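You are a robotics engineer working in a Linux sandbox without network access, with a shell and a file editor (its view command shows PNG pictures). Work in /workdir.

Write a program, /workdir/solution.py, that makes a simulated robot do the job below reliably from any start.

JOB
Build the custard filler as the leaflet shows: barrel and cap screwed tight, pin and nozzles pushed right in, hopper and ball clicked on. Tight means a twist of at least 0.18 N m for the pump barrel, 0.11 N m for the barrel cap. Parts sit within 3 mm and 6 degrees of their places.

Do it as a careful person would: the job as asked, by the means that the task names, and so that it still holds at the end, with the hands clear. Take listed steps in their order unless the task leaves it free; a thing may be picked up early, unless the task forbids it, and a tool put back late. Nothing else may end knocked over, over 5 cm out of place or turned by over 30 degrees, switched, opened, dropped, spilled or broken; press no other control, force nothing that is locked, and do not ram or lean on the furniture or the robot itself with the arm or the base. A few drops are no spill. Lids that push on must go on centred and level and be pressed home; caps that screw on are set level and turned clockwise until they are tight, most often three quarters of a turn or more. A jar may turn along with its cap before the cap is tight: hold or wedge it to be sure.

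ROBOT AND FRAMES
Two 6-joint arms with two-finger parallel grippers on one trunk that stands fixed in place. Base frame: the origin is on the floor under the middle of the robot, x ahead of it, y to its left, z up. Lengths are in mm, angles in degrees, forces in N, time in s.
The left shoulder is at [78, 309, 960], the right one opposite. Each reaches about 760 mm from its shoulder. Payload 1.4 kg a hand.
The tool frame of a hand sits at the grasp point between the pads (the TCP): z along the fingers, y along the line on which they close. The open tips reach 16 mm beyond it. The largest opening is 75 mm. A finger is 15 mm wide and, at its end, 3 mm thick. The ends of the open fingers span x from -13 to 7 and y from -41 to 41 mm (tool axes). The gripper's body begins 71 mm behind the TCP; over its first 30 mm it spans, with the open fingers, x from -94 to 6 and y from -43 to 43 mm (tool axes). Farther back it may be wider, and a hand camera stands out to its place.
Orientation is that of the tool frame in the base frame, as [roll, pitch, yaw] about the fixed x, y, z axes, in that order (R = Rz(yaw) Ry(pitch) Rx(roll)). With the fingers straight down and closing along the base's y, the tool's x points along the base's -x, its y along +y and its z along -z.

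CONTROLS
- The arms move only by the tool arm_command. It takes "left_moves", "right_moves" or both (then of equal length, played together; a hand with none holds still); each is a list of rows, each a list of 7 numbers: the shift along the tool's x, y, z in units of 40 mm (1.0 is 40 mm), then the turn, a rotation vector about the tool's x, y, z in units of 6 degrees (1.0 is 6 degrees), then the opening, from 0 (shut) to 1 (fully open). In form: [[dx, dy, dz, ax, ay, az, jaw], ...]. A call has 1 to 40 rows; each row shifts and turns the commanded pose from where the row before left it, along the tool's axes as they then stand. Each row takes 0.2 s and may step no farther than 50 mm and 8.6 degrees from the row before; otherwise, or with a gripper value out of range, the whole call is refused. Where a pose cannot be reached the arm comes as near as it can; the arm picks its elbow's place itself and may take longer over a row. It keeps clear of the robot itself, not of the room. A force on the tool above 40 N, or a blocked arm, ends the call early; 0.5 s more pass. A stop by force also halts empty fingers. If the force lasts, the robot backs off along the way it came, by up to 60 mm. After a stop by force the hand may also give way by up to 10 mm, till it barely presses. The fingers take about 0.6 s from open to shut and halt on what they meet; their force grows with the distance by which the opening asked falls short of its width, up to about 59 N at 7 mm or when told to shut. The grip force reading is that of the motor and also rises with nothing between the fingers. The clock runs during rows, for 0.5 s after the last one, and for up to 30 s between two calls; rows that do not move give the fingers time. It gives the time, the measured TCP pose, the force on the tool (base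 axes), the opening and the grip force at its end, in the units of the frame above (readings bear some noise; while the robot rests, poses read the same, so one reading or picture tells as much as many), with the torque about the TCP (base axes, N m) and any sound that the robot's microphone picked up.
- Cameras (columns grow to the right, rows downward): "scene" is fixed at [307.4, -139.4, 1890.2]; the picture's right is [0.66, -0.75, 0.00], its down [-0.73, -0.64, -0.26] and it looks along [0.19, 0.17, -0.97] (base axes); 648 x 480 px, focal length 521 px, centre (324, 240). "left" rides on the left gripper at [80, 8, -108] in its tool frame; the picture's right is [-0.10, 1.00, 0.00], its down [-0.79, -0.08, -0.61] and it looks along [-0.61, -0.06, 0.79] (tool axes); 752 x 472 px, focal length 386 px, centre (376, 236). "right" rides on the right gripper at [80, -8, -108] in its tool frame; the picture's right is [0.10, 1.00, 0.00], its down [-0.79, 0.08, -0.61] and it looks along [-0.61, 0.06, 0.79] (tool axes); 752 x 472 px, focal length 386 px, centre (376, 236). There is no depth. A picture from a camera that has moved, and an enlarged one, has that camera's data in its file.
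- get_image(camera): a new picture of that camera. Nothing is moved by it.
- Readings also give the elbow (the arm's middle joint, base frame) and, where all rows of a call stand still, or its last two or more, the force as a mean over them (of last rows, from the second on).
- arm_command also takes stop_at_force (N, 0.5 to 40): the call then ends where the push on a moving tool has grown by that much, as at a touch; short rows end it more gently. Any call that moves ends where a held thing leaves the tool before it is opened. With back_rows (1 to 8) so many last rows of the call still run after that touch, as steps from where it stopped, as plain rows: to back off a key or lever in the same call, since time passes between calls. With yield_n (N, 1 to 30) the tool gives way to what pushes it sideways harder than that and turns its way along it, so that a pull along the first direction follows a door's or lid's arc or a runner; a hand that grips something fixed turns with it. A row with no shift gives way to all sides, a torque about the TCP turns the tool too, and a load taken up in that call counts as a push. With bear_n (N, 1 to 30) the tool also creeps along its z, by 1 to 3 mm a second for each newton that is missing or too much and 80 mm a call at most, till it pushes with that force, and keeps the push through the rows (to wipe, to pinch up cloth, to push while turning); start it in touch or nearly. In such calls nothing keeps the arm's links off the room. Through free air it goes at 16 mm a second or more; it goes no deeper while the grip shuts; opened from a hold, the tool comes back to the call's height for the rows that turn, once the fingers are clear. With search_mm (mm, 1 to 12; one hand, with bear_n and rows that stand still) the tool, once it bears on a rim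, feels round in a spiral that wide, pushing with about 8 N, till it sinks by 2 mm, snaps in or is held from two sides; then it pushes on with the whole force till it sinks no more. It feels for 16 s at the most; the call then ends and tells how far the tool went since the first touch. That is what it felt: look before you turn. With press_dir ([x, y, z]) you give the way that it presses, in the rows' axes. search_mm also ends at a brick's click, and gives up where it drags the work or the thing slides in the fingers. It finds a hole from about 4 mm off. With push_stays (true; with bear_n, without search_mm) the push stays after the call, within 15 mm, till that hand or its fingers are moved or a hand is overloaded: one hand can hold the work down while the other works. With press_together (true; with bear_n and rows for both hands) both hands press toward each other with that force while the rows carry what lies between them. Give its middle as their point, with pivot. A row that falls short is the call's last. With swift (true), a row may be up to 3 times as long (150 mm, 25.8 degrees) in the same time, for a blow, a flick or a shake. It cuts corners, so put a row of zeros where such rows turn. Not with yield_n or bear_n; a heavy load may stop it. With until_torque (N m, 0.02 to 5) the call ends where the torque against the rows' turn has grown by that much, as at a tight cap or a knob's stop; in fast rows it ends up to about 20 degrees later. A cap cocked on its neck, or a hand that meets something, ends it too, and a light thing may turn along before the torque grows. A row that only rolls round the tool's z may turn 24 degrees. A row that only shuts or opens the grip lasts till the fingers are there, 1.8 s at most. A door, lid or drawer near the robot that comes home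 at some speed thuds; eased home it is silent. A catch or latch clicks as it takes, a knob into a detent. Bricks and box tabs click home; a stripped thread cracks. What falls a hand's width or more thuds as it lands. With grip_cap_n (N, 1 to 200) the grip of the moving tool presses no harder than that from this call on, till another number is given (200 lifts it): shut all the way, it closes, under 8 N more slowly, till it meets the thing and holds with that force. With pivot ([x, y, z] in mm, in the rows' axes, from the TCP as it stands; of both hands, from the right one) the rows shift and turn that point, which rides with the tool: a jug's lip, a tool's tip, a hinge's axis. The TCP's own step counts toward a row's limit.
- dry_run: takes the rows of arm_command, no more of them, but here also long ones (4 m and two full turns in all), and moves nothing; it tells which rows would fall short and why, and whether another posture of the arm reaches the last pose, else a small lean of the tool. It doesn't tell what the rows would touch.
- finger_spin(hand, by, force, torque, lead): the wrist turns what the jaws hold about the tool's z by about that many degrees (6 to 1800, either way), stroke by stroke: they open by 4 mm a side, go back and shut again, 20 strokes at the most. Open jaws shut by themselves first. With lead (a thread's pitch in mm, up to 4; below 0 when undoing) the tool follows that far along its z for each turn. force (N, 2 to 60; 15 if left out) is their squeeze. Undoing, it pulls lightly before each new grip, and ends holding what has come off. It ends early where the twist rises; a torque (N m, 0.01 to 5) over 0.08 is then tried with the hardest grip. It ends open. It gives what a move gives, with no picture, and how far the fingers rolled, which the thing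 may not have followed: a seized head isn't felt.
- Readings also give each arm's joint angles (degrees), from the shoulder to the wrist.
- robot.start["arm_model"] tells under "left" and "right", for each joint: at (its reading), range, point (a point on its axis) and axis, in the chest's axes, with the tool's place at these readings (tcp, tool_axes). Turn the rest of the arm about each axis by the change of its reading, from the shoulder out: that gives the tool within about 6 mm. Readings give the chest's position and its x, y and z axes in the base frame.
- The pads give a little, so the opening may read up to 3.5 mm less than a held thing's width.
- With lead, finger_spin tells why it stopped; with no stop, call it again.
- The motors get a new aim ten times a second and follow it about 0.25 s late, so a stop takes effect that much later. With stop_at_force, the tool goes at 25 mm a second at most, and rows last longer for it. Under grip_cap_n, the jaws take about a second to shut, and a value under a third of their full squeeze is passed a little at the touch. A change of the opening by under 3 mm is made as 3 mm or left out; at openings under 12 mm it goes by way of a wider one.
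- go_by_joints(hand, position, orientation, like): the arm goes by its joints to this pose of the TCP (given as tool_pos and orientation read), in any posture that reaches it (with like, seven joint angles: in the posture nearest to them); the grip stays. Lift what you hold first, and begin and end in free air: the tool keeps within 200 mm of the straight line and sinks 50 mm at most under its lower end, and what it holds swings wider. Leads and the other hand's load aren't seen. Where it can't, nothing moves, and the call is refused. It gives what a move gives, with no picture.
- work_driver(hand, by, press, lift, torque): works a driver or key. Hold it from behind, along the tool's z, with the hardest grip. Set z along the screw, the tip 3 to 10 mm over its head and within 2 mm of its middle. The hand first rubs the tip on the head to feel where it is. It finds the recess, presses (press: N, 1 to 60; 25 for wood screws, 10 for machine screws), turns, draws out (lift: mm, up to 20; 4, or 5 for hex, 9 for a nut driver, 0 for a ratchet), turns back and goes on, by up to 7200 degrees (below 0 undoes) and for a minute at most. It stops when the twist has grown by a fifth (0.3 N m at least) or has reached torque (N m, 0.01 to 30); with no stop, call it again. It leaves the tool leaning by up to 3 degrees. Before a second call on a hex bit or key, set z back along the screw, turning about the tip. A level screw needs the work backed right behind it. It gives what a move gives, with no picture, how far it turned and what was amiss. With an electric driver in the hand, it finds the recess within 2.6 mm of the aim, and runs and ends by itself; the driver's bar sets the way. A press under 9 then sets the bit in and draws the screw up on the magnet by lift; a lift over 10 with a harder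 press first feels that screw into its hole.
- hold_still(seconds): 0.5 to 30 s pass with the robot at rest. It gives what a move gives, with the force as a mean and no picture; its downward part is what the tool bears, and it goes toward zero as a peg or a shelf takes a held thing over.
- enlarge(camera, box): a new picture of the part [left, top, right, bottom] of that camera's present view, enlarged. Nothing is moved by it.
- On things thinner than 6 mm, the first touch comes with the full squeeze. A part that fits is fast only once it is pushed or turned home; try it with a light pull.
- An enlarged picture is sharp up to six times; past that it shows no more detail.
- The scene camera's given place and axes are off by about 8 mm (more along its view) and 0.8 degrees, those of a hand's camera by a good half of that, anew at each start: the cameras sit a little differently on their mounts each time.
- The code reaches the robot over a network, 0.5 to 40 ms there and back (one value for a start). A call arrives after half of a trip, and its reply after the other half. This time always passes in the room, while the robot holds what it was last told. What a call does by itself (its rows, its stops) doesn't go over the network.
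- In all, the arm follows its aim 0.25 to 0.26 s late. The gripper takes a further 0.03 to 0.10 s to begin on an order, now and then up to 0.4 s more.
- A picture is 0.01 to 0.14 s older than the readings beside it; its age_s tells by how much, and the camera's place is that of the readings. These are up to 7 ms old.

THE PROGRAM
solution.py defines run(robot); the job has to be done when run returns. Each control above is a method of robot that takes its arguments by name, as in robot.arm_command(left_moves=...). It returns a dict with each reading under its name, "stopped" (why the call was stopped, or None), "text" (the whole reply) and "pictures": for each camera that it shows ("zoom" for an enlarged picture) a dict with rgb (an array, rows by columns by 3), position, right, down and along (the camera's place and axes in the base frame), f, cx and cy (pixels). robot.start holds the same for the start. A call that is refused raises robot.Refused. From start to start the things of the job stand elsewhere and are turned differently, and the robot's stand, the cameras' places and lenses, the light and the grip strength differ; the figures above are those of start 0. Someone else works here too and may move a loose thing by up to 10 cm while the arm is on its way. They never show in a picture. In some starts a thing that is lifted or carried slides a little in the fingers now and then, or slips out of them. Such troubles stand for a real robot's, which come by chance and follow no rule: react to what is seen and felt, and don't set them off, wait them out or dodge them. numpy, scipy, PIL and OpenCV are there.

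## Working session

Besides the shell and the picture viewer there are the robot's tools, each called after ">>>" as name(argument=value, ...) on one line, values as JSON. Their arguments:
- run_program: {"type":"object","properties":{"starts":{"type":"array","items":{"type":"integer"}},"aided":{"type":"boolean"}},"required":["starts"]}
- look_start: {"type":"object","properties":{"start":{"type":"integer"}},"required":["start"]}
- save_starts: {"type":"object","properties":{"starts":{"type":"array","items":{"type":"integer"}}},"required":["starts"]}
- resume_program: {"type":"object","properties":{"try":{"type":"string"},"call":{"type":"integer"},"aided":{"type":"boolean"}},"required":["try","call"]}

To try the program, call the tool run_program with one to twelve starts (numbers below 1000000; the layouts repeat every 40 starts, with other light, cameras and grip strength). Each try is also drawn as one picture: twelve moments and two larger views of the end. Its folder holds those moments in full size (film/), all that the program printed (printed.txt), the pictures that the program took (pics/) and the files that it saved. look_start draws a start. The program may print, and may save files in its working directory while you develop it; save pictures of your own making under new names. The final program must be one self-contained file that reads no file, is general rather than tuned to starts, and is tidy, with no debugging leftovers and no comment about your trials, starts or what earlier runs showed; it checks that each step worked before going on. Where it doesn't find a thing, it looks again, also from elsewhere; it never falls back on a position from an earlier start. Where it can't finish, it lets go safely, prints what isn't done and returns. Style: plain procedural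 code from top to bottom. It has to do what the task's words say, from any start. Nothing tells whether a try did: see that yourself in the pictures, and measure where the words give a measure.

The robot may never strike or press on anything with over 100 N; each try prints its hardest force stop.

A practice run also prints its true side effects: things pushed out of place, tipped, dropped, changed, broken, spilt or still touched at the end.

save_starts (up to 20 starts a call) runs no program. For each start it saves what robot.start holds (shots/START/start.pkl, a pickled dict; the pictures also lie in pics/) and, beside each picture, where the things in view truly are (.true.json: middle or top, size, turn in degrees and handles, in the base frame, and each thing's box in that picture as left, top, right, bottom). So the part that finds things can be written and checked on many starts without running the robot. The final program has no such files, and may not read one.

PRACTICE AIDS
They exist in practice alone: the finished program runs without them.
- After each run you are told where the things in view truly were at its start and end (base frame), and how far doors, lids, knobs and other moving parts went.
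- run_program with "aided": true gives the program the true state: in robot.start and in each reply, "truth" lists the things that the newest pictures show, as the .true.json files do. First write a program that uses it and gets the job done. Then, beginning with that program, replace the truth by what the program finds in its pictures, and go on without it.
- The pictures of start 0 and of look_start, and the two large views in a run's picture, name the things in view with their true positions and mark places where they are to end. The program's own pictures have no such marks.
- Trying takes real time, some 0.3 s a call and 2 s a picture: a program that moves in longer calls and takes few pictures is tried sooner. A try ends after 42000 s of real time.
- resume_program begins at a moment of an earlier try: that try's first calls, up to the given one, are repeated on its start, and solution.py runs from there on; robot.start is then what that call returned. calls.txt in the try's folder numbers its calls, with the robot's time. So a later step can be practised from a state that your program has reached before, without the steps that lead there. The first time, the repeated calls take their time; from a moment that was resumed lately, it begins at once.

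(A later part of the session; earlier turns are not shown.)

```bash
cd /workdir/dev; cat src/f_planning.py; cat src/h_job.py
```

```text
# ---------------------------------------------------------------- choosing grasps

FINGERTIP, FINGER_CORNER = np.array([1, 0, 15.0]), np.array([7, 0, 15.5])
PLATE_SPOTS = [(x, y, 12) for y in (-115, -60) for x in (-105, -70, -40, -15)]

# The leaflet's order, and each part's seat in the body's frame.
SEATS = {'ring 1': (INLET, 0, 61.5), 'ring 2': (PUMP, 0, 61.5), 'cone 1': (INLET, 0, 70), 'cone 2': (PUMP, 0, 70),
         'barrel': (PUMP, 0, 69.5), 'spring': (PUMP, 0, 82), 'piston': (PUMP, 0, 112), 'cap': (PUMP, 0, 135),
         'collar': (PUMP, 0, 153), 'handle': (0, 0, 194), 'pin': (0, -15.7, 194), 'ball': (118.2, 0, 202),
         'tray': (60, -92, 12), 'nozzle 1': (35, -56, 43.6), 'nozzle 2': (85, -56, 43.6),
         'hopper': (INLET, 0, 69.5), 'lid': (INLET, 0, 171)}

# pinches: where the lowest corner of the fingers may take the part. headings: which way they may point in its frame.
# steepest: how far they may tilt. width: across the pinch. squeeze: the grip's force.
# entry: how far from its seat the part comes to the mouth. lean: how it leans there. step: how far aside it tries
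# if it sticks there. bite: how far past the mouth it counts as inside. play: how far off its line it may then seem.
# drop: how far from its seat it is let go. mate: the part that it goes into or onto.
# fit: whether it is loose, pushed in or pressed till it snaps. tight: the twist that it is screwed to.
HANDLING = {
    'ring': dict(pinches=[(x, 0, 6.5) for x in (-21, 21)], width=6, squeeze=12, entry=20.5, lean=8, bite=1.8, drop=15),
    'cone': dict(pinches=[(0, 0, 14)], width=12, squeeze=20, entry=12, drop=1),
    'barrel': dict(pinches=[(0, 0, 50)], width=44, squeeze=20, entry=12.5, drop=6, tight=0.18),
    'spring': dict(pinches=[(0, 0, 17)], width=32, squeeze=10, entry=63, bite=8, play=8, step=2.8, drop=49,
                   mate='barrel'),
    'piston': dict(pinches=[(0, 0, 52)], width=12, squeeze=25, entry=33, play=5, step=2, drop=2, mate='barrel'),
    'cap': dict(pinches=[(0, 0, 3)], width=55.5, squeeze=25, entry=36, play=13, drop=6, mate='piston', tight=0.11),
    'collar': dict(pinches=[(0, 0, 3)], width=26, squeeze=25, entry=32, play=13, drop=3, mate='piston'),
    'handle': dict(pinches=[(118.3, 0, 9.5)], headings=(70, 90, 110, 250, 270, 290), width=8, squeeze=60, entry=20,
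                   lean=10, play=12, drop=0),
    'pin': dict(pinches=[(0, 2.2, -4.5)], steepest=34, width=17.5, squeeze=60, entry=42, drop=14, fit='push'),
    'ball': dict(pinches=[(0, 0, 4)], width=32, squeeze=60, entry=16, bite=2.5, play=6, drop=0.5, mate='handle',
                 fit='snap'),
    'tray': dict(pinches=[(x, 0, 7) for x in (-48.7, 48.7)], headings=(90, 270), width=2.4, squeeze=30, entry=5,
                 lean=7, play=5, drop=1),
    'nozzle': dict(pinches=[(0, -9, -7)], width=19.8, squeeze=60, entry=23, lean=8, bite=0.2, play=2.6, drop=0, fit='push'),
    'hopper': dict(pinches=[(x, 0, 86) for x in (-50.7, 50.7)], steepest=66, width=3.4, squeeze=40, entry=12.5, drop=1.5),
    # The hopper only clicks on under a push along its middle, which it gets through the lid's knob.
    'lid': dict(pinches=[(0, 0, 15)], width=23, squeeze=30, entry=8, play=5, drop=1, mate='hopper', fit='snap'),
}


# The handle has play in its fork, the ball moves it, and the tray has play in its frame: how well they are centred.
TOLERANCES = dict(handle=(1.6, 3, 2), ball=(9, 1.2, 2.5), tray=(1.4, 1.4, 2))

# For parts that lie awkwardly: where the middle of the pads may take them, and how far they may lean when set upright.
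RESCUES = dict(hopper=([(x, 0, 99) for x in (-50.7, 50.7)], 10), handle=([(118.3, 0, 16)], 30), collar=([(0, 0, 7)], 45),
               cone=([(0, 0, 18)], 30), pin=([(0, -7, 0)], 0), nozzle=([(0, -8, 0)], 0), piston=([(0, 0, 50)], 30),
               spring=([(0, 0, 18)], 33), barrel=([(0, 0, 52)], 20))


def grasp_at(pinch, heading, tilt, upright):
    """The tool's pose for a pinch. The more the fingers are tilted, the deeper they take an upright part."""
    tool = pointing(heading, tilt) @ shift(-FINGERTIP - upright * np.clip((tilt - 10) / 5, 0, 6) * X)
    return shift(pinch - Z * carried(tool, FINGER[0])[:, 2].min()) @ tool


for key, part in KIT.items():
    part.update(headings=(90,), steepest=54, lean=0, bite=4, play=3.5, step=1.2, mate=None, fit='loose', tight=0)
    part.update(HANDLING[key], way=Y if part['axis'] is Y else -Z)
    ways = list(itertools.product(part['pinches'], part['headings'], range(-2, part['steepest'] + 1, 4)))
    part['grasps'] = np.array([grasp_at(*way, part['axis'] is not Y) for way in ways])
    part['slant'] = np.array([abs(tilt - 20) / 150 for _, _, tilt in ways])
    # Steep fingers lie along the hopper's round rim as a chord. They only serve to fetch it from far off.
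    part['steep'] = np.array([max(0, tilt - 34) * (key == 'hopper') for _, _, tilt in ways])
    part['grasps'] = shift(np.outer(part['steep'], [0, 0.6, 0.25])) @ part['grasps']
    if part['axis'] is Y:
        part['turns'] = turn(Y, np.arange(-60, 61, 5))
    else:
        part['turns'] = turn(Z, np.arange(0, 360, 6 if part['axis'] is Z else 180 if key == 'tray' else 360))
    if key in ('spring', 'collar', 'barrel'):  # both ends are alike
        flip = shift((part['edges'][:, 2].min() + part['edges'][:, 2].max()) * Z) @ turn(X, 180)
        part['turns'] = np.vstack([part['turns'], part['turns'] @ flip])
    if key in RESCUES:
        pads, most = RESCUES[key]
        tilts = range(-40, 41, 10) if key == 'hopper' else range(-130, 131, 10)
        ways = list(itertools.product(pads, (90,) if part['axis'] is Z else (90, 270), tilts))
        part['rescues'] = np.array([shift(pad) @ pointing(*way) @ shift([-1, 0, -11]) for pad, *way in ways])
        leans = turn(part['rescues'][:, :3, 1] * np.array([[np.clip(tilt - np.clip(tilt, -10, 30), -most, most)]
                                                           for _, _, tilt in ways]))
        part['leans'] = np.array([inverse(part['foot']) @ grounded(part, lean) for lean in leans])


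def ease(hand, tools, gap, shape):
    """How well the arm can pass through each row of tool poses: above 0 if it can, and about 1 if with ease."""
    joints = joints_for(hand, tools)
    room = np.minimum((room_in_joints(joints) - 2) / 18, (joints[..., 2] - 22) / 45).min(-1)  # a bent elbow is steadier
    free, possible = np.full(room.shape, -1.0), (room > 0) & (tools[..., 0, 2, 2] < -0.25)
    if possible.any():
        gaps = clearance(hand, joints[possible].reshape(-1, 6), gap, shape, touch=True)
        free[possible] = (gaps.reshape(possible.sum(), -1).min(1) - 2) / 12
    return np.minimum(room, free).clip(None, 1) + 0.03 * (room + free).clip(None, 5) * (np.minimum(room, free) > 0)


def pushing_hand():
    """The hand on the pump's side. It pushes the pin and the nozzles in, and leaves the free plate to the other."""
    return max(SIDE, key=lambda hand: SIDE[hand] * world['body'][1, 0])


def touches(spots):
    """The tool's poses, in the body's frame, in which the free hand's shut fingers bear on some spots, and their eases."""
    tools = np.array([shift(spot) @ pointing(*way) @ shift(-FINGER_CORNER)
                      for spot, *way in itertools.product(spots, range(-60, 241, 10), (0, 15, 30, 38, 45))])
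    eases, overhead = (ease(OTHER[pushing_hand()], shift(np.outer(heights, Z)) @ world['body'] @ tools[:, None], 0, things())
                       for heights in ([0, 30], [70, 110]))
    return tools, np.where(eases > 0, eases * (0.8 + 0.2 * overhead.clip(-1, 1)), -9)


def reach(name, at, seated=False, grasps=None):
    """For each hand and grasp: the ease of holding a part at a pose, and that pose with the part turned for it."""
    part = kind(name)
    steps = np.outer([part['drop'], part['entry'] + 10], -at[:3, :3] @ part['way']) if seated else np.outer([0, 45], Z)
    poses, shape = at @ part['turns'], things([name])
    tools = shift(steps) @ (poses @ (part['grasps'] if grasps is None else grasps)[:, None])[:, :, None]
    most = np.full(2, np.inf)
    if seated and part['fit'] == 'push':  # one hand pushes, and leaves the other room to hold the plate's corner
        helper, (holds, rooms) = OTHER[pushing_hand()], touches(PLATE_SPOTS[:1])
        aside = np.argmax(2 * rooms.clip(None, 0.7) + holds[:, 0, 2])
        shape = shape + arm_shape(helper, joints_for(helper, world['body'] @ holds[aside]), 0, 20)
        most = np.array([-1 if hand == helper else 1.5 * rooms[aside] for hand in SIDE])
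    eases = np.array([ease(hand, tools, min(75, part['width'] + (8 if seated else 18)), shape) for hand in SIDE])
    eases = np.minimum(eases, most[:, None, None])
    eases[:, seated * part['steep'] > 0] = -1
    level = 1 - np.abs(tools[:, :, 0, 2, 1]) * (0.4 if seated else 0.8)
    eases = np.where(eases > 0, eases * level, -1)
    return eases.max(-1), poses[eases.argmax(-1)]


def best_grasp(name, source, target):
    """Of two reaches: the least ease, the hand, the tool's pose in the part's frame, and the part's two poses."""
    least = np.minimum(source[0], target[0])
    worth = np.where(least > 0, least + 0.2 * (source[0] + target[0]) - kind(name)['slant'] - kind(name)['steep'] / 15, -9)
    k = np.unravel_index(worth.argmax(), worth.shape)
    return least[k], list(SIDE)[k[0]], kind(name)['grasps'][k[1]], source[1][k], target[1][k]


def free_places(name, lies=(), yaws=(-20, 0, 20)):
    """Poses on the board where a part could be set down, upright or lying in one of the given ways."""
    part, taken = kind(name), placed(things([name]) + world['cradles'], inverse(world['board']))

    def room(poses):
        skins = np.array([carried(at, part['skin']) for at in poses])
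        return np.minimum(distance(taken, skins) - 15, -distance([BOARD], skins * [1, 1, 0] - 50 * Z)).min(1)

    spots = np.mgrid[-440:460:20, -160:130:20, 0:1].reshape(3, -1).T
    spots = spots[peaks(spots, room(shift(spots) @ part['foot']), 60, 20)]
    poses = np.array([shift(spot) @ turn(Z, yaw) @ lie for spot in spots for lie in (part['foot'], *lies)
                      for yaw in ((0,) if part['axis'] is Z and lie[2, 2] > 0.9 else yaws)]).reshape(-1, 4, 4)
    return world['board'] @ poses[room(poses) > -5] if len(poses) else poses


def plan_rescue(name, target):
    """For a part that lies awkwardly: chooses the first of up to three moves after which a grasp takes it to its seat."""
    part = kind(name)
    source = reach(name, world['loose'][name], grasps=part['rescues'])
    for places in (free_places(name), free_places(name, [lie for lie in part['lies'] if lie[2, 2] < 0.9], range(0, 360, 30))):
        upright = places[:, 2, 2] > 0.9
        leans = np.where(upright[:, None, None, None], part['leans'], np.eye(4))
        takes = np.array([reach(name, place, grasps=part['rescues'])[0] for place in places])
        leaves = [reach(name, place, grasps=lean @ part['rescues']) for place, lean in zip(places, leans)]
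        eases = np.array([leave[0] for leave in leaves]) * (1 - 0.5 * length(leans[:, None, :, :2, 2]))
        onward = np.array([best_grasp(name, reach(name, place), target)[0] if good else -1
                           for place, good in zip(places, upright)])
        for _ in range(3):
            worth = np.minimum(np.minimum(source[0], eases), onward[:, None, None]) + 0.02 * (source[0] + eases)
            place, *k = np.unravel_index(worth.argmax(), worth.shape)
            if worth.max() > 0.12:
                log('  rescue', name, _, worth.max().round(2), k, pretty(inverse(world['board']) @ places[place]))  #dev
                return (list(SIDE)[k[0]], part['rescues'][k[1]], source[1][k[0], k[1]], inverse(leans[place, k[1]]),
                        leaves[place][1][k[0], k[1]])
            onward = np.minimum(np.minimum(takes[:, None], eases).max((2, 3)), onward).max(1)
    return None


def plan(name, goal):
    """Chooses how to take a part to its seat or, where no one grasp does that well, to a free place on the way.

    Gives the hand, the grasp, the part's pose for it, a change of the part's frame that makes it fit where it is to go,
    and the free place or None. Gives None if the part is out of reach.
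    """
    source, target = reach(name, world['loose'][name]), reach(name, goal, True)
    least, *choice, end = best_grasp(name, source, target)
    best = 3 * least, *choice, inverse(end) @ goal, None
    for place in free_places(name) if least < 0.25 and source[0].max() > 0 else ():
        between = reach(name, place)
        first, *choice, end = best_grasp(name, source, between)
        second = best_grasp(name, between, target)[0]
        worth = min(first, second) + 0.2 * second - length(place[:3, 3] - world['loose'][name][:3, 3]) / 2000
        best = max(best, (worth if min(first, second) > 0 else -1, *choice, np.eye(4), end), key=lambda result: result[0])
    log('  grasp', name, best[1], 'tilt', round(np.degrees(np.arccos(-best[2][2, 2]))), round(best[0], 2), best[-1] is None) if best[0] > 0 else 0  #dev
    return best[1:] if best[0] > 0 else plan_rescue(name, target) if 'rescues' in kind(name) else None


def front_ease(body):
    """With the body at a pose: the ease of fitting the hardest of the parts that go in from the front."""
    kept, names, eases = dict(world), list(SEATS), []
    for name in (name for name in names if kind(name)['way'] is Y):
        world.update(body=body, loose={}, fitted={before: shift(SEATS[before]) for before in names[:names.index(name)]})
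        eases.append(reach(name, body @ shift(SEATS[name]), True)[0].max())
    world.update(kept)
    return min(eases)


def plan_strokes(name):
    """Chooses the hand and the grasp that can turn a fitted part farthest. Gives the tool's poses in the part's frame."""
    post = placed([box(-24, 21, -25, 25, 61, 215)], world['body'])  # with a margin, since the body turns if it is brushed
    part, shape, best = kind(name), things([name]) + post, (0, None, [])
    holds = turn(Z, np.arange(354, -1, -6)) @ part['grasps'][:, None]
    for hand in SIDE:
        tools = (world['body'] @ shift(SEATS[name]) @ holds)[:, :, None]
        for row, eases in zip(holds, ease(hand, tools, part['width'] + 10, shape)):
            first = eases.argmin()
            for good, run in itertools.groupby(np.roll(np.arange(len(row)), -first), lambda k: eases[k] > 0.3):
                run = list(run)
                best = max(best, (good * eases[run].clip(0, 0.7).sum(), hand, row[run]), key=lambda result: result[0])
    if len(best[2]) < 4:
        raise Trouble('there is no room to turn the %s' % name)
    return best[1:]


VERBOSE = True; log = print  #dev
# ---------------------------------------------------------------- the job

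def make_room():
    """Draws the body a little aside, by its post, where the robot's own stand is too close to its front."""
    if front_ease(world['body']) > 0.3:
        return
    middle, edges = world['board'] @ shift(-45 * Y), outline(BODY[:2], 500 * Z, 10)[0]
    goals = [shift(36 * turn(Z, heading)[:3, 0]) @ middle @ turn(Z, yaw) @ inverse(middle) @ world['board']
             for heading in (-45, -15, 15, 45) for yaw in (-16, -8, 0, 8, 16)]
    goal = max(goals, key=lambda at: min(front_ease(at), distance(things(['body']), carried(at, edges)).min() / 25))
    hand = nearer_hand(goal[:3, 3])
    tools = np.array([grasp_at((0, 0, 182), heading, tilt, True) for heading in (0, 180) for tilt in (6, 18, 30)])
    tool = tools[ease(hand, np.array([world['body'], goal]) @ tools[:, None], 52, things(['body'])).argmax()]
    open_jaw(hand, 52)
    come_near(hand, 'handle', shift(40 * Z) @ tool)
    look(hand, 'handle')
    glide(hand, world['body'] @ tool, 40)
    shut_jaw(hand, 60)
    glide(hand, shift(20 * Z) @ tool_of(hand), 20)
    glide(hand, shift(20 * Z) @ goal @ tool, 20)
    lag = untwist(inverse(goal) @ tool_of(hand) @ inverse(tool))
    glide(hand, shift(20 * Z) @ goal @ twist(-0.5 * lag * [1, 1, 0, 0, 0, 1]) @ tool, 20)
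    relax(hand)
    world['body'] = goal @ twist(untwist(inverse(goal) @ tool_of(hand) @ inverse(tool)) * [1, 1, 0, 0, 0, 1])
    log('room', lag.round(1), pretty(inverse(goal) @ world['body'])); truth()  #dev
    open_jaw(hand, 52)
    glide(hand, shift(40 * Z) @ tool_of(hand))
    look(hand, 'handle', 6)
    log('room', pretty(inverse(goal) @ world['body'])); truth()  #dev


def ease_off():
    """Takes all strain off, and frees the hands that hold no part. Tells whether a hand has lost its part."""
    lost = False
    for hand in sorted(SIDE, key=lambda hand: not arms[hand]['held']):
        arm, name = arms[hand], arms[hand]['held']
        if arm['home']:
            continue
        relax(hand)
        set_aim(hand, resting(hand))
        if name in world['fitted']:
            let_go(hand, way_of(name))
        elif name and not holding(hand):
            lost, world['loose'][name] = True, held_pose(hand)
            let_go(hand)
        elif not name or not entered(hand, name):
            glide(hand, shift(30 * Z) @ tool_of(hand))
    for hand in SIDE:
        if arms[OTHER[hand]]['stays']:
            travel(hand, HOME)
            arms[OTHER[hand]]['stays'] = []
    return lost


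def find_body_again():
    """Seeks the body with the scene camera, in case it has been moved."""
    for hand in SIDE:
        travel(hand, HOME)
    at, quality = find_body()
    moved = at @ inverse(world['body_in_scene']) @ world['board']
    if quality > 0.42 and length(moved[:2, 3] - world['body'][:2, 3]) > 10:
        world['body'] = shift((moved[:3, 3] - world['board'][:3, 3]) * [1, 1, 0] + world['board'][:3, 3]) @ pose(moved[:3, :3], 0 * Z)
    world['body_lost'] = False


def recover(name, tries):
    """Gets ready for another try at a part. After two tries with one grasp, the part is set down to be taken anew."""
    lost = ease_off()
    hand = next((hand for hand in SIDE if arms[hand]['held']), None)
    stuck = hand and kind(name)['fit'] == 'push' and entered(hand, name)
    if hand and not stuck:
        pressed = name == 'lid' and name not in world['clicked'] and entered(hand, name)
        if entered(hand, name):
            glide(hand, shift((kind(name)['entry'] + 15 - short_of(hand, name)) * Z) @ tool_of(hand), 40)
        if pressed or tries % 2 == 0:
            put_aside(hand)
        if pressed:  # a hopper that has gone down without its click has to be lifted before it can click
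            world['loose']['hopper'] = world['body'] @ world['fitted'].pop('hopper')
            world['done'].remove('hopper')
    if world['body_lost'] and not stuck:
        find_body_again()
    if lost:
        if length(world['loose'][name][:2, 3] - carried(world['body'], SEATS[name])[:2]) < 25:
            world['fitted'][name] = inverse(world['body']) @ world['loose'].pop(name)
        else:
            find_again(name, carried(world['loose'][name], kind(name)['middle']))


def build():
    """Fits the parts in the leaflet's order, with a few more tries for each where something goes wrong."""
    tries, name, troubled = dict.fromkeys(SEATS, 0), None, False
    while len(world['done']) < len(SEATS):
        try:
            if troubled:
                recover(name, tries[name])
            name, troubled = next(name for name in SEATS if name not in world['done']), False
            if not world['fitted'] and not tries[name]:
                make_room()
            if name not in world['fitted']:
                put_in(name)
            else:
                check_seat(nearer_hand(carried(world['body'], SEATS[name])), name, False)
            if kind(name)['tight']:
                save('set ' + name)  #dev
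                screw(name)
            world['done'].append(name)
            truth(name); save(name)  #dev
        except (Trouble, ValueError, controls.Refused) as trouble:
            log('TROUBLE', trouble, __import__('traceback').format_exc() if isinstance(trouble, ValueError) else ''); save('trouble')  #dev
            tries[name], troubled = tries[name] + 1, True
            if tries[name] == 6:
                raise Trouble(trouble)


def stand_back():
    """Sets down what the hands hold and takes them home."""
    ease_off()
    for hand, arm in arms.items():
        if arm['held'] and entered(hand, arm['held']):
            let_go(hand, way_of(arm['held']))
        elif arm['held']:
            put_aside(hand)
    for hand, arm in arms.items():
        if not arm['home']:
            travel(hand, HOME)


def run(robot):
    global controls
    controls = robot
    world.clear()
    world['done'] = []
    try:
        try:
            get_ready()
            build()
        finally:
            stand_back()
    except (Trouble, robot.Refused) as trouble:
        print('Stopped: %s.' % trouble)
    missing = [name for name in SEATS if name not in world['done']]
    print('Not done: %s.' % ', '.join(missing) if missing else 'The custard filler is built.')
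```

```bash
cd /workdir/dev; sed -n 1,330p src/g_handling.py
```

```text
# ---------------------------------------------------------------- taking parts up

def locate(name, pictures):
    """Measures a loose part in close pictures. Tells whether it still stands about where it was thought to."""
    part, others, guess, best = kind(name), things([name]), world['loose'][name], (None, 0)
    for wide, slope in ((5, 2 if part['axis'] is Y else 0.4), (8, 7)):
        spread = [wide, wide, wide * len(pictures) / 2, slope, slope, wide / 2 * (part['axis'] is not Z or guess[2, 2] < 0.9)]
        result = fit(pictures, part['shape'], guess, shift(carried(guess, part['middle'])), spread, others)
        best = result if result[1] > best[1] + 0.03 else best
        if best[1] > 0.45:
            break
    if best[1] < (0.45 if part['opaque'] else 0.37):
        find_again(name, carried(guess, part['middle']))
        return False
    at, best = best[0], (best[0], 0)
    for roll in (0, 180, 90, 270) if name == 'handle' else ():
        for end in (at @ turn(X, roll), at @ turn(X, roll) @ shift([117.3, 0, 0]) @ turn(Z, 180)):
            best = max(best, (end, peg_shows(pictures, end)), key=lambda result: result[1])
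        if best[1] > 0.4:
            break
    world['loose'][name] = best[0]
    change = untwist(inverse(guess) @ best[0])
    return length(change[:3]) < 15 and length(change[3:]) < 20


def grasp(hand, name, at, tool, squeeze):
    """Shuts the fingers on a part, which should be at a pose for which the tool was to be at another."""
    arm, part = arms[hand], kind(name)
    log('pick miss', untwist(inverse(tool) @ tool_of(hand)).round(1))  #dev
    shut_jaw(hand, squeeze)
    log('gap', arm['gap'], 'for', part['width'], untwist(inverse(tool) @ tool_of(hand)).round(1))  #dev
    arm.update(held=name, grip=inverse(tool_of(hand)) @ at, pinched=carried(inverse(tool_of(hand)) @ tool, FINGERTIP),
               lean=np.eye(4))
    move_in_grip(hand, shift(-arm['pinched'][1] * Y))
    return holding(hand)


def move_in_grip(hand, motion):
    """Takes note of a motion of the held part, given in the tool's frame."""
    arms[hand].update(grip=motion @ arms[hand]['grip'], pinched=carried(motion, arms[hand]['pinched']))


def holding(hand):
    """Whether the fingers stand as far apart as the part in them is wide."""
    width = kind(arms[hand]['held'])['width']
    return max(width - 4.5, 0.25 * width) < arms[hand]['gap'] < width + 3


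def pick(name):
    """Takes a part up. Gives the hand, and a free place where it is to be set down or None if it can go to its seat."""
    part = kind(name)
    if name not in world['loose']:
        raise Trouble('the %s is not to be found' % name)
    for tries in range(7):
        choice = plan(name, world['body'] @ shift(SEATS[name]))
        if choice is None:  # it may have been seen wrongly
            find_again(name, carried(world['loose'][name], part['middle']))
            choice = plan(name, world['body'] @ shift(SEATS[name]))
        if choice is None:
            raise Trouble('the %s is out of reach' % name)
        hand, hold, world['loose'][name], change, place = choice
        open_jaw(hand, part['width'] + 18)
        travel(hand, shift(52 * Z) @ world['loose'][name] @ hold)
        pictures = [snap(hand)]
        if not locate(name, pictures):
            continue
        settle(hand, shift(22 * Z) @ world['loose'][name] @ hold)
        # It takes both pictures to tell how far off a see-through part is.
        if not locate(name, [snap(hand)] + ([] if part['opaque'] else pictures)):
            continue
        descend(hand, world['loose'][name] @ hold)
        if grasp(hand, name, world['loose'][name], world['loose'][name] @ hold, part['squeeze']):
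            low = tool_of(hand)
            glide(hand, shift(25 * Z) @ low)
            if see_held(hand, [snap(hand, held_points(hand))], things([name])):
                miss = carried(inverse(arms[hand]['grip']), FINGERTIP) - carried(hold, FINGERTIP)
                log('pinch', name, miss.round(1))  #dev
                if tries > 1 or place is not None or length(miss) < 6 and (miss[2] > -1.8 or not name.startswith('ring')):
                    arms[hand]['grip'] = arms[hand]['grip'] @ change
                    del world['loose'][name]
                    return hand, place
            if holding(hand):
                descend(hand, low)
        open_jaw(hand, part['width'] + 18)
        glide(hand, shift(35 * Z) @ tool_of(hand))
    raise Trouble('the %s cannot be taken up' % name)


def held_pose(hand):
    return tool_of(hand) @ arms[hand]['grip']


def held_points(hand):
    skin = carried(tool_of(hand), load_of(hand))
    return np.vstack([skin + 12, skin - 12])


def see_held(hand, pictures, blockers):
    """Measures how the part sits in the fingers. Tells whether it is there."""
    arm, shape = arms[hand], kind(arms[hand]['held'])['shape']
    pinch = tool_of(hand) @ shift([-2, 0, 10])
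    move_in_grip(hand, shift(-arm['pinched'][1] * Y))  # what is pinched stays midway between the fingers
    best = fit(pictures, shape, held_pose(hand), pinch, [0] * 6, blockers)
    for margin, spread in ((0.015, [1, 0.5, 1, 0.7, 2, 0.7]), (0.04, [4, 0.6, 4, 2, 7, 2]), (0.06, [7, 1, 7, 4, 16, 4])):
        result = fit(pictures, shape, held_pose(hand), pinch, spread, blockers)
        best = result if result[1] > best[1] + margin else best
        if best[1] > 0.52:
            break
    if best[1] > 0.38:
        move_in_grip(hand, inverse(tool_of(hand)) @ best[0] @ inverse(arm['grip']))
    return best[1] > (0.38 if kind(arm['held'])['opaque'] else 0.3) and holding(hand)


def let_go(hand, way=-Z):
    """Opens the fingers and draws them back against a direction."""
    open_jaw(hand, max(kind(arms[hand]['held'])['width'] + 10, 30 * arms[hand]['held'].startswith('ring')))
    glide(hand, shift(-30 * way) @ tool_of(hand), 50)


def set_down(hand, place):
    """Sets the held part down on the board."""
    arm, tool = arms[hand], place @ inverse(arms[hand]['grip'])
    travel(hand, shift(30 * Z) @ tool)
    glide(hand, shift(-4 * Z) @ tool, 35)
    world['loose'][arm['held']] = held_pose(hand)
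    let_go(hand)


def put_aside(hand):
    """Sets the held part down on a free place that the hand reaches well, as upright as the grip allows."""
    arm, part = arms[hand], kind(arms[hand]['held'])
    places = (free_places(arm['held'], yaws=(0,))[:, None] @ turn(Z, np.arange(0, 360, 20))).reshape(-1, 4, 4)
    for lean in turn(arm['grip'][1, :3], np.array([0, 15, -15, 30, -30, 60, -60, 90, -90])):
        grip = arm['grip'] @ inverse(grounded(part, lean)) @ part['foot']
        eases = ease(hand, shift(np.outer([0, 30], Z)) @ (places @ inverse(grip))[:, None], part['width'] + 10, things())
        if eases.max(initial=0) > 0:
            worths = np.where(eases > 0, eases - length(places[:, :3, 3] - held_pose(hand)[:3, 3]) / 600, -9)
            arm['grip'] = grip
            return set_down(hand, places[worths.argmax()])
    raise Trouble('there is no room to set the %s down' % arm['held'])


# ---------------------------------------------------------------- putting parts in

def assembly(without=None):
    """The shape of the parts that are fitted."""
    return [solid for name, seat in world['fitted'].items() if name != without
            for solid in placed(kind(name)['shape'], world['body'] @ seat)]


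def seat_of(name):
    """A part's seat in the body's frame, shifted with the part that it goes into or onto."""
    part, mouth = kind(name), SEATS[name] - kind(name)['entry'] * kind(name)['way']
    moved = world['fitted'][part['mate']] @ inverse(shift(SEATS[part['mate']])) if part['mate'] else np.eye(4)
    return moved @ shift(SEATS[name]) if name == 'ball' else shift(SEATS[name] + carried(moved, mouth) - mouth)


def way_of(name):
    return (world['body'] @ seat_of(name))[:3, :3] @ kind(name)['way']


def look(hand, name, wide=1.5):
    """Measures the body, the mate and the held part from close by a part's seat. Gives an enlarged picture."""
    part, arm = kind(name), arms[hand]
    mouth = world['body'] @ shift(SEATS[name] - part['entry'] * part['way'])
    held = placed(part['shape'], held_pose(hand)) if arm['held'] else []
    points = corners(mouth[:3, 3], 35)
    pictures = [snap(hand), snap(hand, np.vstack([points, held_points(hand)]) if held else points)]
    best = None, 0
    for spread in (wide, 6, 12):
        at, _ = fit(pictures[:1], BODY, world['body'], mouth, [spread] * 3 + [spread / 6] * 3, held + assembly())
        result = fit(pictures, BODY, at, mouth, [1, 1, 1, 0.25, 0.25, 0.25], held + assembly())
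        best = result if result[1] > best[1] + 0.03 else best
        if best[1] > 0.48:
            break
    if best[1] < 0.4:
        world['body_lost'] = True
        raise Trouble('the body is not to be seen from the seat of the %s' % name)
    world['body'] = best[0]
    body, mate = placed(BODY, world['body']), part['mate']
    if mate and held:
        at = world['body'] @ world['fitted'][mate]
        slack = (at, [0.7, 0.7, 0.7, 1, 5, 0.5]) if mate == 'handle' else (mouth, [1.2, 1.2, 0.5, 0.8, 0.8, 0.4])
        at, quality = fit(pictures, kind(mate)['shape'], at, *slack, held + body + assembly(mate))
        if quality > 0.4:
            world['fitted'][mate] = inverse(world['body']) @ at
    if held and not see_held(hand, pictures[1:], body + assembly(name)):
        raise Trouble('the %s has left the fingers' % name)
    log('look', name, misfit(hand, name).round(1) if held else '', (seat_of(name)[:3, 3] - SEATS[name]).round(1) if mate else '', verr(name, inverse(world['body']) @ held_pose(hand)) if held else '')  #dev
    return pictures[1]


def come_near(hand, name, tool):
    """Goes to a pose near a part's seat, given in the body's frame, after a look from farther off."""
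    for back in (45, 20, 0):
        off = shift(back * (backward(world['body'] @ tool) + 0.5 * Z)) @ world['body'] @ tool
        joints = joints_for(hand, off)
        if min(room_in_joints(joints) - 3, joints[2] - 36, clearance(hand, [joints], arms[hand]['gap'], things(), load_of(hand))[0] - 8) > 0:
            break
    travel(hand, off)
    look(hand, name, 5)
    travel(hand, world['body'] @ tool)


def misfit(hand, name):
    """The shift and turn of the held part from its seat."""
    return untwist(inverse(world['body'] @ seat_of(name)) @ held_pose(hand))


def short_of(hand, name):
    """How far the held part, or the corner that it leads with, still has to go along its way."""
    return (arms[hand]['lean'][:3, 3] - misfit(hand, name)[:3]) @ kind(name)['way']


def inside(name, at, lead=0):
    """Whether a part at a pose is past the mouth of its seat. A corner that it leads with may be farther in."""
    part, error = kind(name), untwist(inverse(world['body'] @ seat_of(name)) @ at)[:3]
    return (lead - error @ part['way'] < max(part['entry'] - part['bite'], part['drop'] + 1.5)
            and length(np.cross(error, part['way'])) < part['play'])


def entered(hand, name):
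    return inside(name, held_pose(hand), arms[hand]['lean'][:3, 3] @ kind(name)['way'])


def tool_before(hand, name, back, aside=0):
    """The tool's pose when the held part is that far from its seat. Once well in, it heads for the plain seat."""
    arm, part = arms[hand], kind(name)
    seat = seat_of(name) if back > max(part['entry'] - 20, 4) else shift(SEATS[name])
    return world['body'] @ seat @ shift(aside - back * part['way']) @ arm['lean'] @ inverse(arm['grip'])


def sideways(hand, name):
    """The direction across a part's way in which the camera judges distances worst, and the one square to it."""
    across = np.cross(held_pose(hand)[:3, 3] - eye_of(hand)[:3, 3], way_of(name))
    return np.cross(way_of(name), across) / length(across), across / length(across)


def rock(hand, name, force):
    """Pushes the held part lightly along its way and moves it round, so that it slips in."""
    angles, sizes = np.arange(20) * np.pi / 3, np.r_[np.linspace(0.7, 1.7, 15), 1.3, 0.9, 0.5, 0, 0]
    round_and_round = np.c_[np.sin(angles), 0.7 * np.sin(angles - np.minimum(angles, np.pi / 2))] * sizes[:, None]
    push(hand, tool_before(hand, name, short_of(hand, name)), held_pose(hand)[:3, 3],
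         force * way_of(name) + round_and_round @ sideways(hand, name))
    log('rock', misfit(hand, name).round(1))  #dev


def leaning(hand, name):
    """How the held part leans at the mouth of its seat, the way that it is then drawn, and where it is set straight.

    A ring leads with the side away from the fingers, and ends with the inner finger on top of the boss. The tray leads
    with a corner by the fingers. A nozzle leans about its tip. The handle keeps off the stop behind its fork.
    """
    arm, part = arms[hand], kind(name)
    pinch = carried(inverse(arm['grip']), arm['pinched']) * [1, 1, 0]
    if name.startswith('ring'):
        draw = pinch / length(pinch)
        return shift(-1.5 * draw) @ turn(np.cross(draw, Z), part['lean']), draw, (part['entry'] - 8.5, -3 * draw)
    if name == 'tray':
        draw = np.sqrt(0.5) * np.array([np.sign(pinch[0]), -1, 0])
        return shift(6.7 * Z - 3.5 * draw) @ turn(np.cross(Z, draw), part['lean']), 1.2 * draw, (-2, 5.5 * draw)
    if name.startswith('nozzle'):
        return shift(3 * Z) @ turn(X, -part['lean']), 0.6 * Z, (part['entry'] - 10, 2.5 * Z)
    off = 3 * X * (name == 'handle')
    return shift(off) @ turn(X, part['lean']), -Y, (part['entry'] - 10, off - 4 * Y)


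def enter(hand, name):
    """Steers the held part by sight into the mouth of its seat. Where it sticks, it tries again a little aside.

    A part with little play leans, so that one edge dips in first, and is drawn against that side of the mouth.
    """
    arm, part, upright = arms[hand], kind(name), kind(name)['way'][2] != 0
    for aside in part['step'] * np.array([0, 0, 1, -1, 0, 2, -2, 0]):
        joints = joints_for(hand, tool_before(hand, name, part['entry']))
        if min(room_in_joints(joints), clearance(hand, [joints], arm['gap'], things(), touch=True)[0] + 4) < 0:
            break
        arm['lean'], draw, straight = leaning(hand, name)
        offset = shift(aside * sideways(hand, name)[0])
        for _ in range(4):
            settle(hand, offset @ tool_before(hand, name, part['entry'] + 10), way_of(name))
            look(hand, name)
            error = untwist(inverse(offset @ tool_before(hand, name, short_of(hand, name)) @ arm['grip']) @ held_pose(hand))
            if length(error[:3]) < (3 if upright else 2) and length(error[3:]) < 2 and short_of(hand, name) > part['entry'] + 6:
                break
        if upright:
            trim(hand, arm['grip'][:3, 3], (offset @ tool_before(hand, name, part['entry']) @ arm['grip'])[:3, 3])
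            depth = part['entry'] - max(7, part['bite'] + 3)
            lower = (depth - short_of(hand, name)) / levers(hand, held_pose(hand)[:3, 3])[0][1, 2]
            lead = (arm['lag'][0] + arm['lag'][1]) / 2 + lower * np.array([[0.3], [0.6], [0.8], [1], [1]])
            play(hand, resting(hand) + lead * np.eye(6)[1])
        else:
            glide(hand, offset @ tool_before(hand, name, part['entry'] - 8), 14)
        log('dip', aside, misfit(hand, name).round(1))  #dev
        if part['lean']:
            glide(hand, tool_before(hand, name, part['entry'] - 6, 8 * draw), 14)
            log('wipe', misfit(hand, name).round(1))  #dev
            arm['lean'] = np.eye(4)
            glide(hand, tool_before(hand, name, *straight), 20)
            log('straight', misfit(hand, name).round(1))  #dev
        if not entered(hand, name):
            rock(hand, name, 2.5)
        look(hand, name)
        if entered(hand, name):
            if part['mate'] == 'piston':  # the rod leans with the part that is now round it
                world['fitted']['piston'] = shift(SEATS['piston'])
            return
        glide(hand, shift((short_of(hand, name) - part['entry'] - 16) * way_of(name)) @ tool_of(hand), 40)
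    raise Trouble('the %s does not go into its seat' % name)


def feed(hand, name):
    """Moves the held part on along its way, a little at a time, until it is at its depth or sticks."""
    part = kind(name)
    for _ in range(8):
        if short_of(hand, name) < part['drop'] + 1.5:
            return
        back = max(short_of(hand, name) - 14, part['drop'] - 1)
        glide(hand, tool_before(hand, name, back), 35)
        log('feed', round(back, 1), misfit(hand, name).round(1), arms[hand]['force'])  #dev
        if short_of(hand, name) > back + 4:
            rock(hand, name, 3.5)
            if short_of(hand, name) > back + 4:
                return


def hold_body(hand, name):
    """Bears down on the body with one hand, while the other stays with the part that it is about to push."""
    other = arms[OTHER[hand]]
    other['stays'] = arm_shape(OTHER[hand], other['joints'] + other['offsets'], other['gap'])
```

```bash
cd /workdir/dev; sed -n 331,620p src/g_handling.py
```

```text
    # Only a hold on the plate's front keeps the pin's high push from tipping the body.
    tools, eases = touches(PLATE_SPOTS[:4] + [(60, -115, 12)] if name == 'pin' else PLATE_SPOTS + [(0, 0, 206)])
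    if eases.max() <= 0:
        raise Trouble('there is no room for the %s hand on the body' % hand)
    tool = world['body'] @ tools[np.argmax(eases - np.abs(tools[:, 0, 3] - SEATS[name][0]) / 400 - length(tools[:, :2, 2]) / 5)]
    open_jaw(hand, 0)
    travel(hand, shift(30 * Z) @ tool)
    glide(hand, shift(-6 * Z) @ tool, 35)
    moves = levers(hand, tool[:3, 3])[0]
    give = length(np.degrees(moves[:, 2]) / 1000 / STIFFNESS @ moves)  # mm for each newton
    push(hand, tool_of(hand), carried(tool_of(hand), FINGER_CORNER), np.outer(np.linspace(2, min(30, STRAIN / give), 10), -Z))
    log('holding', give, untwist(inverse(tool) @ tool_of(hand)).round(1), arms[hand]['force'])  #dev


def release_body(hand):
    relax(hand)
    glide(hand, shift(30 * Z) @ tool_of(hand))
    travel(hand, HOME)
    arms[OTHER[hand]]['stays'] = []


def press(hand, name, depth=0, advance=0):
    """Pushes the held part on, harder and harder, until it snaps in or, as a plain push fit, has come within depth
    of its seat and then gone on by less than advance."""
    arm, snaps, force, left = arms[hand], world['snaps'], 12 if name == 'ball' else 4, 99
    for _ in range(12):
        if kind(name)['fit'] == 'push':
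            rock(hand, name, force)
        else:
            push(hand, tool_before(hand, name, short_of(hand, name)), held_pose(hand)[:3, 3],
                 np.outer(force - np.array([3, 2, 1, 0, 0, 0]), way_of(name)))
        if world['snaps'] > snaps:
            world['clicked'].add(name)
            return relax(hand)
        look(hand, name)
        left, last = short_of(hand, name), left
        aim, tool = links(hand, [arm['aim'], arm['read']])[-1][:, :3, 3]
        log('PUSH', round(force), misfit(hand, name).round(1), arms[hand]['force'], length(aim - tool).round()); truth(name)  #dev
        if kind(name)['fit'] == 'push' and left < depth and last - left < advance:
            return relax(hand)
        if not arm['aim_known']:
            break
        force = min(force + 4, force * STRAIN / length(aim - tool), 36)
    raise Trouble('the %s does not go home' % name)


def centre(hand, name, tolerance):
    """Moves the held part by sight until it is within a tolerance, along each of the body's axes, of its seat."""
    lead = np.zeros(3)
    for _ in range(6):
        look(hand, name)
        error = SEATS[name] - carried(inverse(world['body']), held_pose(hand)[:3, 3])
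        log('centre', error.round(1))  #dev
        if np.all(np.abs(error) < tolerance):
            return
        lead = 0.7 * lead + error * (np.abs(error) > tolerance) * 0.8
        glide(hand, shift(world['body'][:3, :3] @ (error + lead)) @ tool_of(hand), 25)


def see_seated(hand, name):
    """Measures where a part that has been let go sits: at its seat, on the way in or cocked. Gives that pose in the
    body's frame, or None."""
    part, close, best = kind(name), look(hand, name, 2), (None, 0)
    blockers, along = placed(BODY, world['body']) + assembly(name), np.abs(part['way'])
    guesses = [(part['drop'] * bool(part['tight']) / 2, np.eye(4), [*(1.5 + 1.5 * along), 2, 2, 1])]
    for axis in (0 * X, X, -X, Y, -Y):
        guesses.append((part['entry'] / 2, turn(axis, 17), [*(3 + part['entry'] / 3 * along), 7, 7, 3]))
    for k, (back, cocked, spread) in enumerate(guesses):
        guess = world['body'] @ seat_of(name) @ shift(-back * part['way']) @ cocked
        result = fit([close], part['shape'], guess, guess @ shift(part['middle']), spread, blockers)
        best = result if result[1] > best[1] + 0.06 else best
        if best[1] > (0.6 if k > 1 else 0.5):
            break
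    log('SEATED', name, round(best[1], 2), best[1] and untwist(inverse(world['body'] @ shift(SEATS[name])) @ best[0]).round(1), best[1] and verr(name, inverse(world['body']) @ best[0]))  #dev
    return inverse(world['body']) @ best[0] if best[1] > 0.38 else None


def reach_down(hand, name, tools, merits, gap):
    """Comes down with open fingers to the best of some poses at a part's seat. Gives that pose."""
    eases = ease(hand, shift(np.outer([0, 40], Z)) @ world['body'] @ tools[:, None], gap, things([name]))
    if eases.max() <= 0:
        raise Trouble('there is no room for the hand at the %s' % name)
    tool = tools[np.argmax(np.where(eases > 0, eases + 5 * eases.clip(0, 0.4) + merits, -99))]
    open_jaw(hand, gap)
    come_near(hand, name, shift(42 * Z) @ tool)
    settle(hand, world['body'] @ shift(30 * Z) @ tool)
    look(hand, name)
    descend(hand, world['body'] @ tool)
    return world['body'] @ tool


def push_ring(hand, name, high):
    """Pushes a ring that hangs cocked on its boss down, with a finger on each side and both toward its high side."""
    ways = np.array([pointing(heading, tilt) for heading in range(0, 360, 10) for tilt in (6, 18, 30, 42)])
    across = np.cross(ways[:, :3, 1], Z)
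    spots = SEATS[name] + Z + 7 * np.clip(2 * across @ high, -1, 1)[:, None] * across
    tool = reach_down(hand, name, shift(spots) @ ways @ shift(-FINGER_CORNER), 2 * np.abs(ways[:, :3, 1] @ high) - ways[:, 2, 2], 39)
    glide(hand, shift(14 * world['body'][:3, :3] @ high - 8 * Z) @ tool_of(hand), 25)
    log('ring push', high.round(1), pretty(inverse(world['body']) @ tool_of(hand)), carried(inverse(world['body'] @ shift(SEATS[name])) @ tool_of(hand), FINGER_CORNER).round(1))  #dev
    glide(hand, shift(35 * Z) @ tool)


def retake_ring(hand, name, high):
    """Takes a ring that is hooked on the top of its boss up again, by its high side."""
    part = kind(name)
    level = shift(SEATS[name] + (part['drop'] + 1) * Z - 2 * high)
    tools = (level @ part['turns'][:, None] @ part['grasps']).reshape(-1, 4, 4)
    tool = reach_down(hand, name, tools, ((tools @ [*FINGERTIP, 1])[:, :3] - level[:3, 3]) @ high / 4 - tools[:, 2, 2], 24)
    if grasp(hand, name, world['body'] @ level, tool, part['squeeze']):
        del world['fitted'][name]
    else:
        open_jaw(hand, 24)
    glide(hand, shift(20 * Z) @ tool)


def take_in_hole(hand, name):
    """Takes a pin or nozzle that sticks in its hole far back, so that the fingers will not meet the body."""
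    part = kind(name)
    at = shift(SEATS[name] + (carried(inverse(world['body']), world['loose'][name][:3, 3]) - SEATS[name]) * Y)
    holds = np.array([grasp_at((0, -10.5, -9), 90, tilt, False) for tilt in range(10, part['steepest'] + 1, 4)])
    tools = (at @ part['turns'][:, None] @ holds).reshape(-1, 4, 4)
    tool = reach_down(hand, name, tools, tools[:, 1, 2] - np.abs(tools[:, 2, 1]), part['width'] + 18)
    if not grasp(hand, name, world['body'] @ at, tool, part['squeeze']):
        open_jaw(hand, part['width'] + 18)
        raise Trouble('the %s cannot be taken in its hole' % name)
    del world['loose'][name]


def sits_well(name, at):
    """Whether a pose in the body's frame is as near to a part's seat as it need be for the work to go on."""
    part = kind(name)
    error = untwist(inverse(shift(SEATS[name])) @ at)
    lateral, back = length(np.cross(error[:3], part['way'])), -error[:3] @ part['way']
    slant = length(error[3:] if part['axis'] is None else np.cross(error[3:], part['axis']))
    most = {'handle': (3.3, 2.5, 4), 'tray': (4, 2.8, 2.2), 'spring': (7, 7, 12), 'piston': (5, 5, 9)}.get(name, (4, 2.8, 7) if part['fit'] == 'push' else (4, 3.5, 5))
    return np.all(np.array([lateral, abs(back) - 7 * bool(part['tight']), slant]) < most)


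def inspect(hand, name, here):
    """How a part that has been let go sits, seen from here or from elsewhere: its pose in the body's frame, or None."""
    seen, seat = None, carried(world['body'], SEATS[name] + kind(name)['middle'])
    for view in (None, (190, 30), (190, 20, 30), (190, 40, -30))[not here:]:
        tool = view and viewpoint(hand, seat, *view)
        if tool is not None:
            open_jaw(hand, 75)
            travel(hand, tool)
        elif view:
            continue
        at = see_seated(hand, name)
        if at is not None and (sits_well(name, at) or seen is not None and length(at[:3, 3] - seen[:3, 3]) < 2):
            return at
        seen = seen if at is None else at
    return seen


def check_seat(hand, name, here=True):
    """Makes sure that a part that has been let go sits in its seat. One that does not is counted as loose again."""
    at = inspect(hand, name, here)
    for pushes in range(8 * name.startswith('ring')):
        if at is None or sits_well(name, at) or length(at[:2, 3] - SEATS[name][:2]) > 10:
            break
        high = -at[:3, 2] * [1, 1, 0] / (length(at[:2, 2]) + 1e-6)
        if pushes >= 3 and at[2, 3] + 18 * length(at[:2, 2]) > SEATS[name][2] + 17.5:
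            retake_ring(hand, name, high)
        else:
            push_ring(hand, name, high)
        if arms[hand]['held'] or pushes == 7:
            raise Trouble('the %s hangs on its boss' % name)
        at = inspect(hand, name, True)
    if at is not None and sits_well(name, at):
        world['fitted'][name] = at
        return
    del world['fitted'][name]
    if at is None:
        find_again(name, carried(world['body'], SEATS[name]))
    else:
        world['loose'][name] = world['body'] @ at
    raise Trouble('the %s does not sit right' % name)


def bring(name):
    """Takes a part up, unless a hand has it already, and steers it into the mouth of its seat. Gives that hand."""
    hand = next((hand for hand in SIDE if arms[hand]['held'] == name), None)
    if hand is None and kind(name)['fit'] == 'push' and name in world['loose'] and inside(name, world['loose'][name]):
        hand = pushing_hand()
        take_in_hole(hand, name)
    while hand is None:
        hand, place = pick(name)
        if place is not None:
            hand = set_down(hand, place)
    if not entered(hand, name):
        come_near(hand, name, inverse(world['body']) @ tool_before(hand, name, kind(name)['entry'] + 20))
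        enter(hand, name)
    save('entered ' + name)  #dev
    return hand


def push_home(hand, name):
    """Pushes the held pin or nozzle right in, while the other hand holds the body.

    Fingers that hold it too far ahead for that take it anew when it is most of the way in.
    """
    ahead = carried(inverse(arms[hand]['grip']), FINGERTIP)[1] > -5.5
    if not ahead or short_of(hand, name) > 14:
        hold_body(OTHER[hand], name)
        press(hand, name, *((14, 99) if ahead else (3.5, 1)))
        release_body(OTHER[hand])
    if ahead:
        world['loose'][name] = held_pose(hand)
        let_go(hand, way_of(name))
        take_in_hole(hand, name)
        push_home(hand, name)


def put_in(name):
    """Puts a part into its seat and lets go of it."""
    hand, part = bring(name), kind(name)
    if part['fit'] == 'push':
        push_home(hand, name)
    else:
        feed(hand, name)
    if part['fit'] == 'loose' and short_of(hand, name) > part['drop'] + 6:
        raise Trouble('the %s sticks on its way in' % name)
    if part['fit'] == 'snap' and name not in world['clicked']:
        press(hand, name)
    world['fitted'][name] = shift(SEATS[name])
    if name in TOLERANCES:
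        centre(hand, name, TOLERANCES[name])
    let_go(hand, way_of(name))
    if name != 'ball':
        check_seat(hand, name)


# ---------------------------------------------------------------- screwing

def stroke(hand, name, holds, squeeze, readings):
    """Grips a fitted part at the first hold, turns it through the others and lets go. Gives the highest twist read."""
    arm, torque = arms[hand], 0
    at = world['body'] @ shift([*SEATS[name][:2], world['fitted'][name][2, 3]])
    glide(hand, at @ holds[0], 40)
    if not grasp(hand, name, at, at @ holds[0], squeeze):
        open_jaw(hand, kind(name)['width'] + 16)
        return 0
    for stretch in np.array_split(holds[1:], readings):
        reply, _ = follow(hand, joints_for(hand, shift(-3 * Z) @ at @ stretch))
        torque = max(torque, arm['torque'][2] + np.cross(tool_of(hand)[:3, 3] - at[:3, 3], arm['force'])[2] / 1000)
        log('stroke', round(squeeze), len(holds), 'twist %.2f' % torque, arm['gap'], untwist(inverse(at @ stretch[-1]) @ tool_of(hand)).round(1), arm['force'], arm['torque'])  #dev
        if reply['stopped']:
            break
    open_jaw(hand, kind(name)['width'] + 16)
    set_aim(hand, resting(hand))  # the aim drifts in long turns
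    follow(hand, joints_for(hand, at @ holds[::-1]))
    return torque


def screw(name):
    """Turns a part down its thread in long strokes with a grip that slips at the end, then tight in short firm ones."""
    part, (hand, holds) = kind(name), plan_strokes(name)
    middle = holds[len(holds) // 2 - 2:][:5]
    open_jaw(hand, part['width'] + 16)
    come_near(hand, name, world['fitted'][name] @ shift(20 * Z) @ holds[len(holds) // 2])
    follow(hand, joints_for(hand, world['body'] @ world['fitted'][name] @ shift(5 * Z) @ holds[len(holds) // 2::-1]))
    turned, firm, torque, height, last, more = 0, 0, 0, part['drop'], np.inf, 0
    for _ in range(30):
        at = see_seated(hand, name)
        if at is not None:
            world['fitted'][name], height = at, at[2, 3] - SEATS[name][2]
        if firm >= 2:
            break
        stalled = height < 0.4 or height > last - 0.01 * len(holds)
        if torque > part['tight'] + 0.04 or stalled and (turned > 600 or height < 1.5):
            torque, last = stroke(hand, name, middle, 8 + 85 * part['tight'] + more, len(middle) - 1), np.inf
            firm = firm + 1 if torque > part['tight'] + 0.12 else 0
            more = min(more + 2.5 * (firm == 0 and torque > part['tight'] - 0.02), 40 * part['tight'])
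        else:
            torque, last = stroke(hand, name, holds, 75 * part['tight'], 1), height
            turned, firm = turned + 6 * (len(holds) - 1), 0
    glide(hand, shift(30 * Z) @ tool_of(hand))
    if firm < 2 or height > 2.5:
        if height > part['drop'] - 1:  # it has not caught its thread
            world['loose'][name] = world['body'] @ world['fitted'].pop(name)
        raise Trouble('the %s does not screw tight' % name)
```

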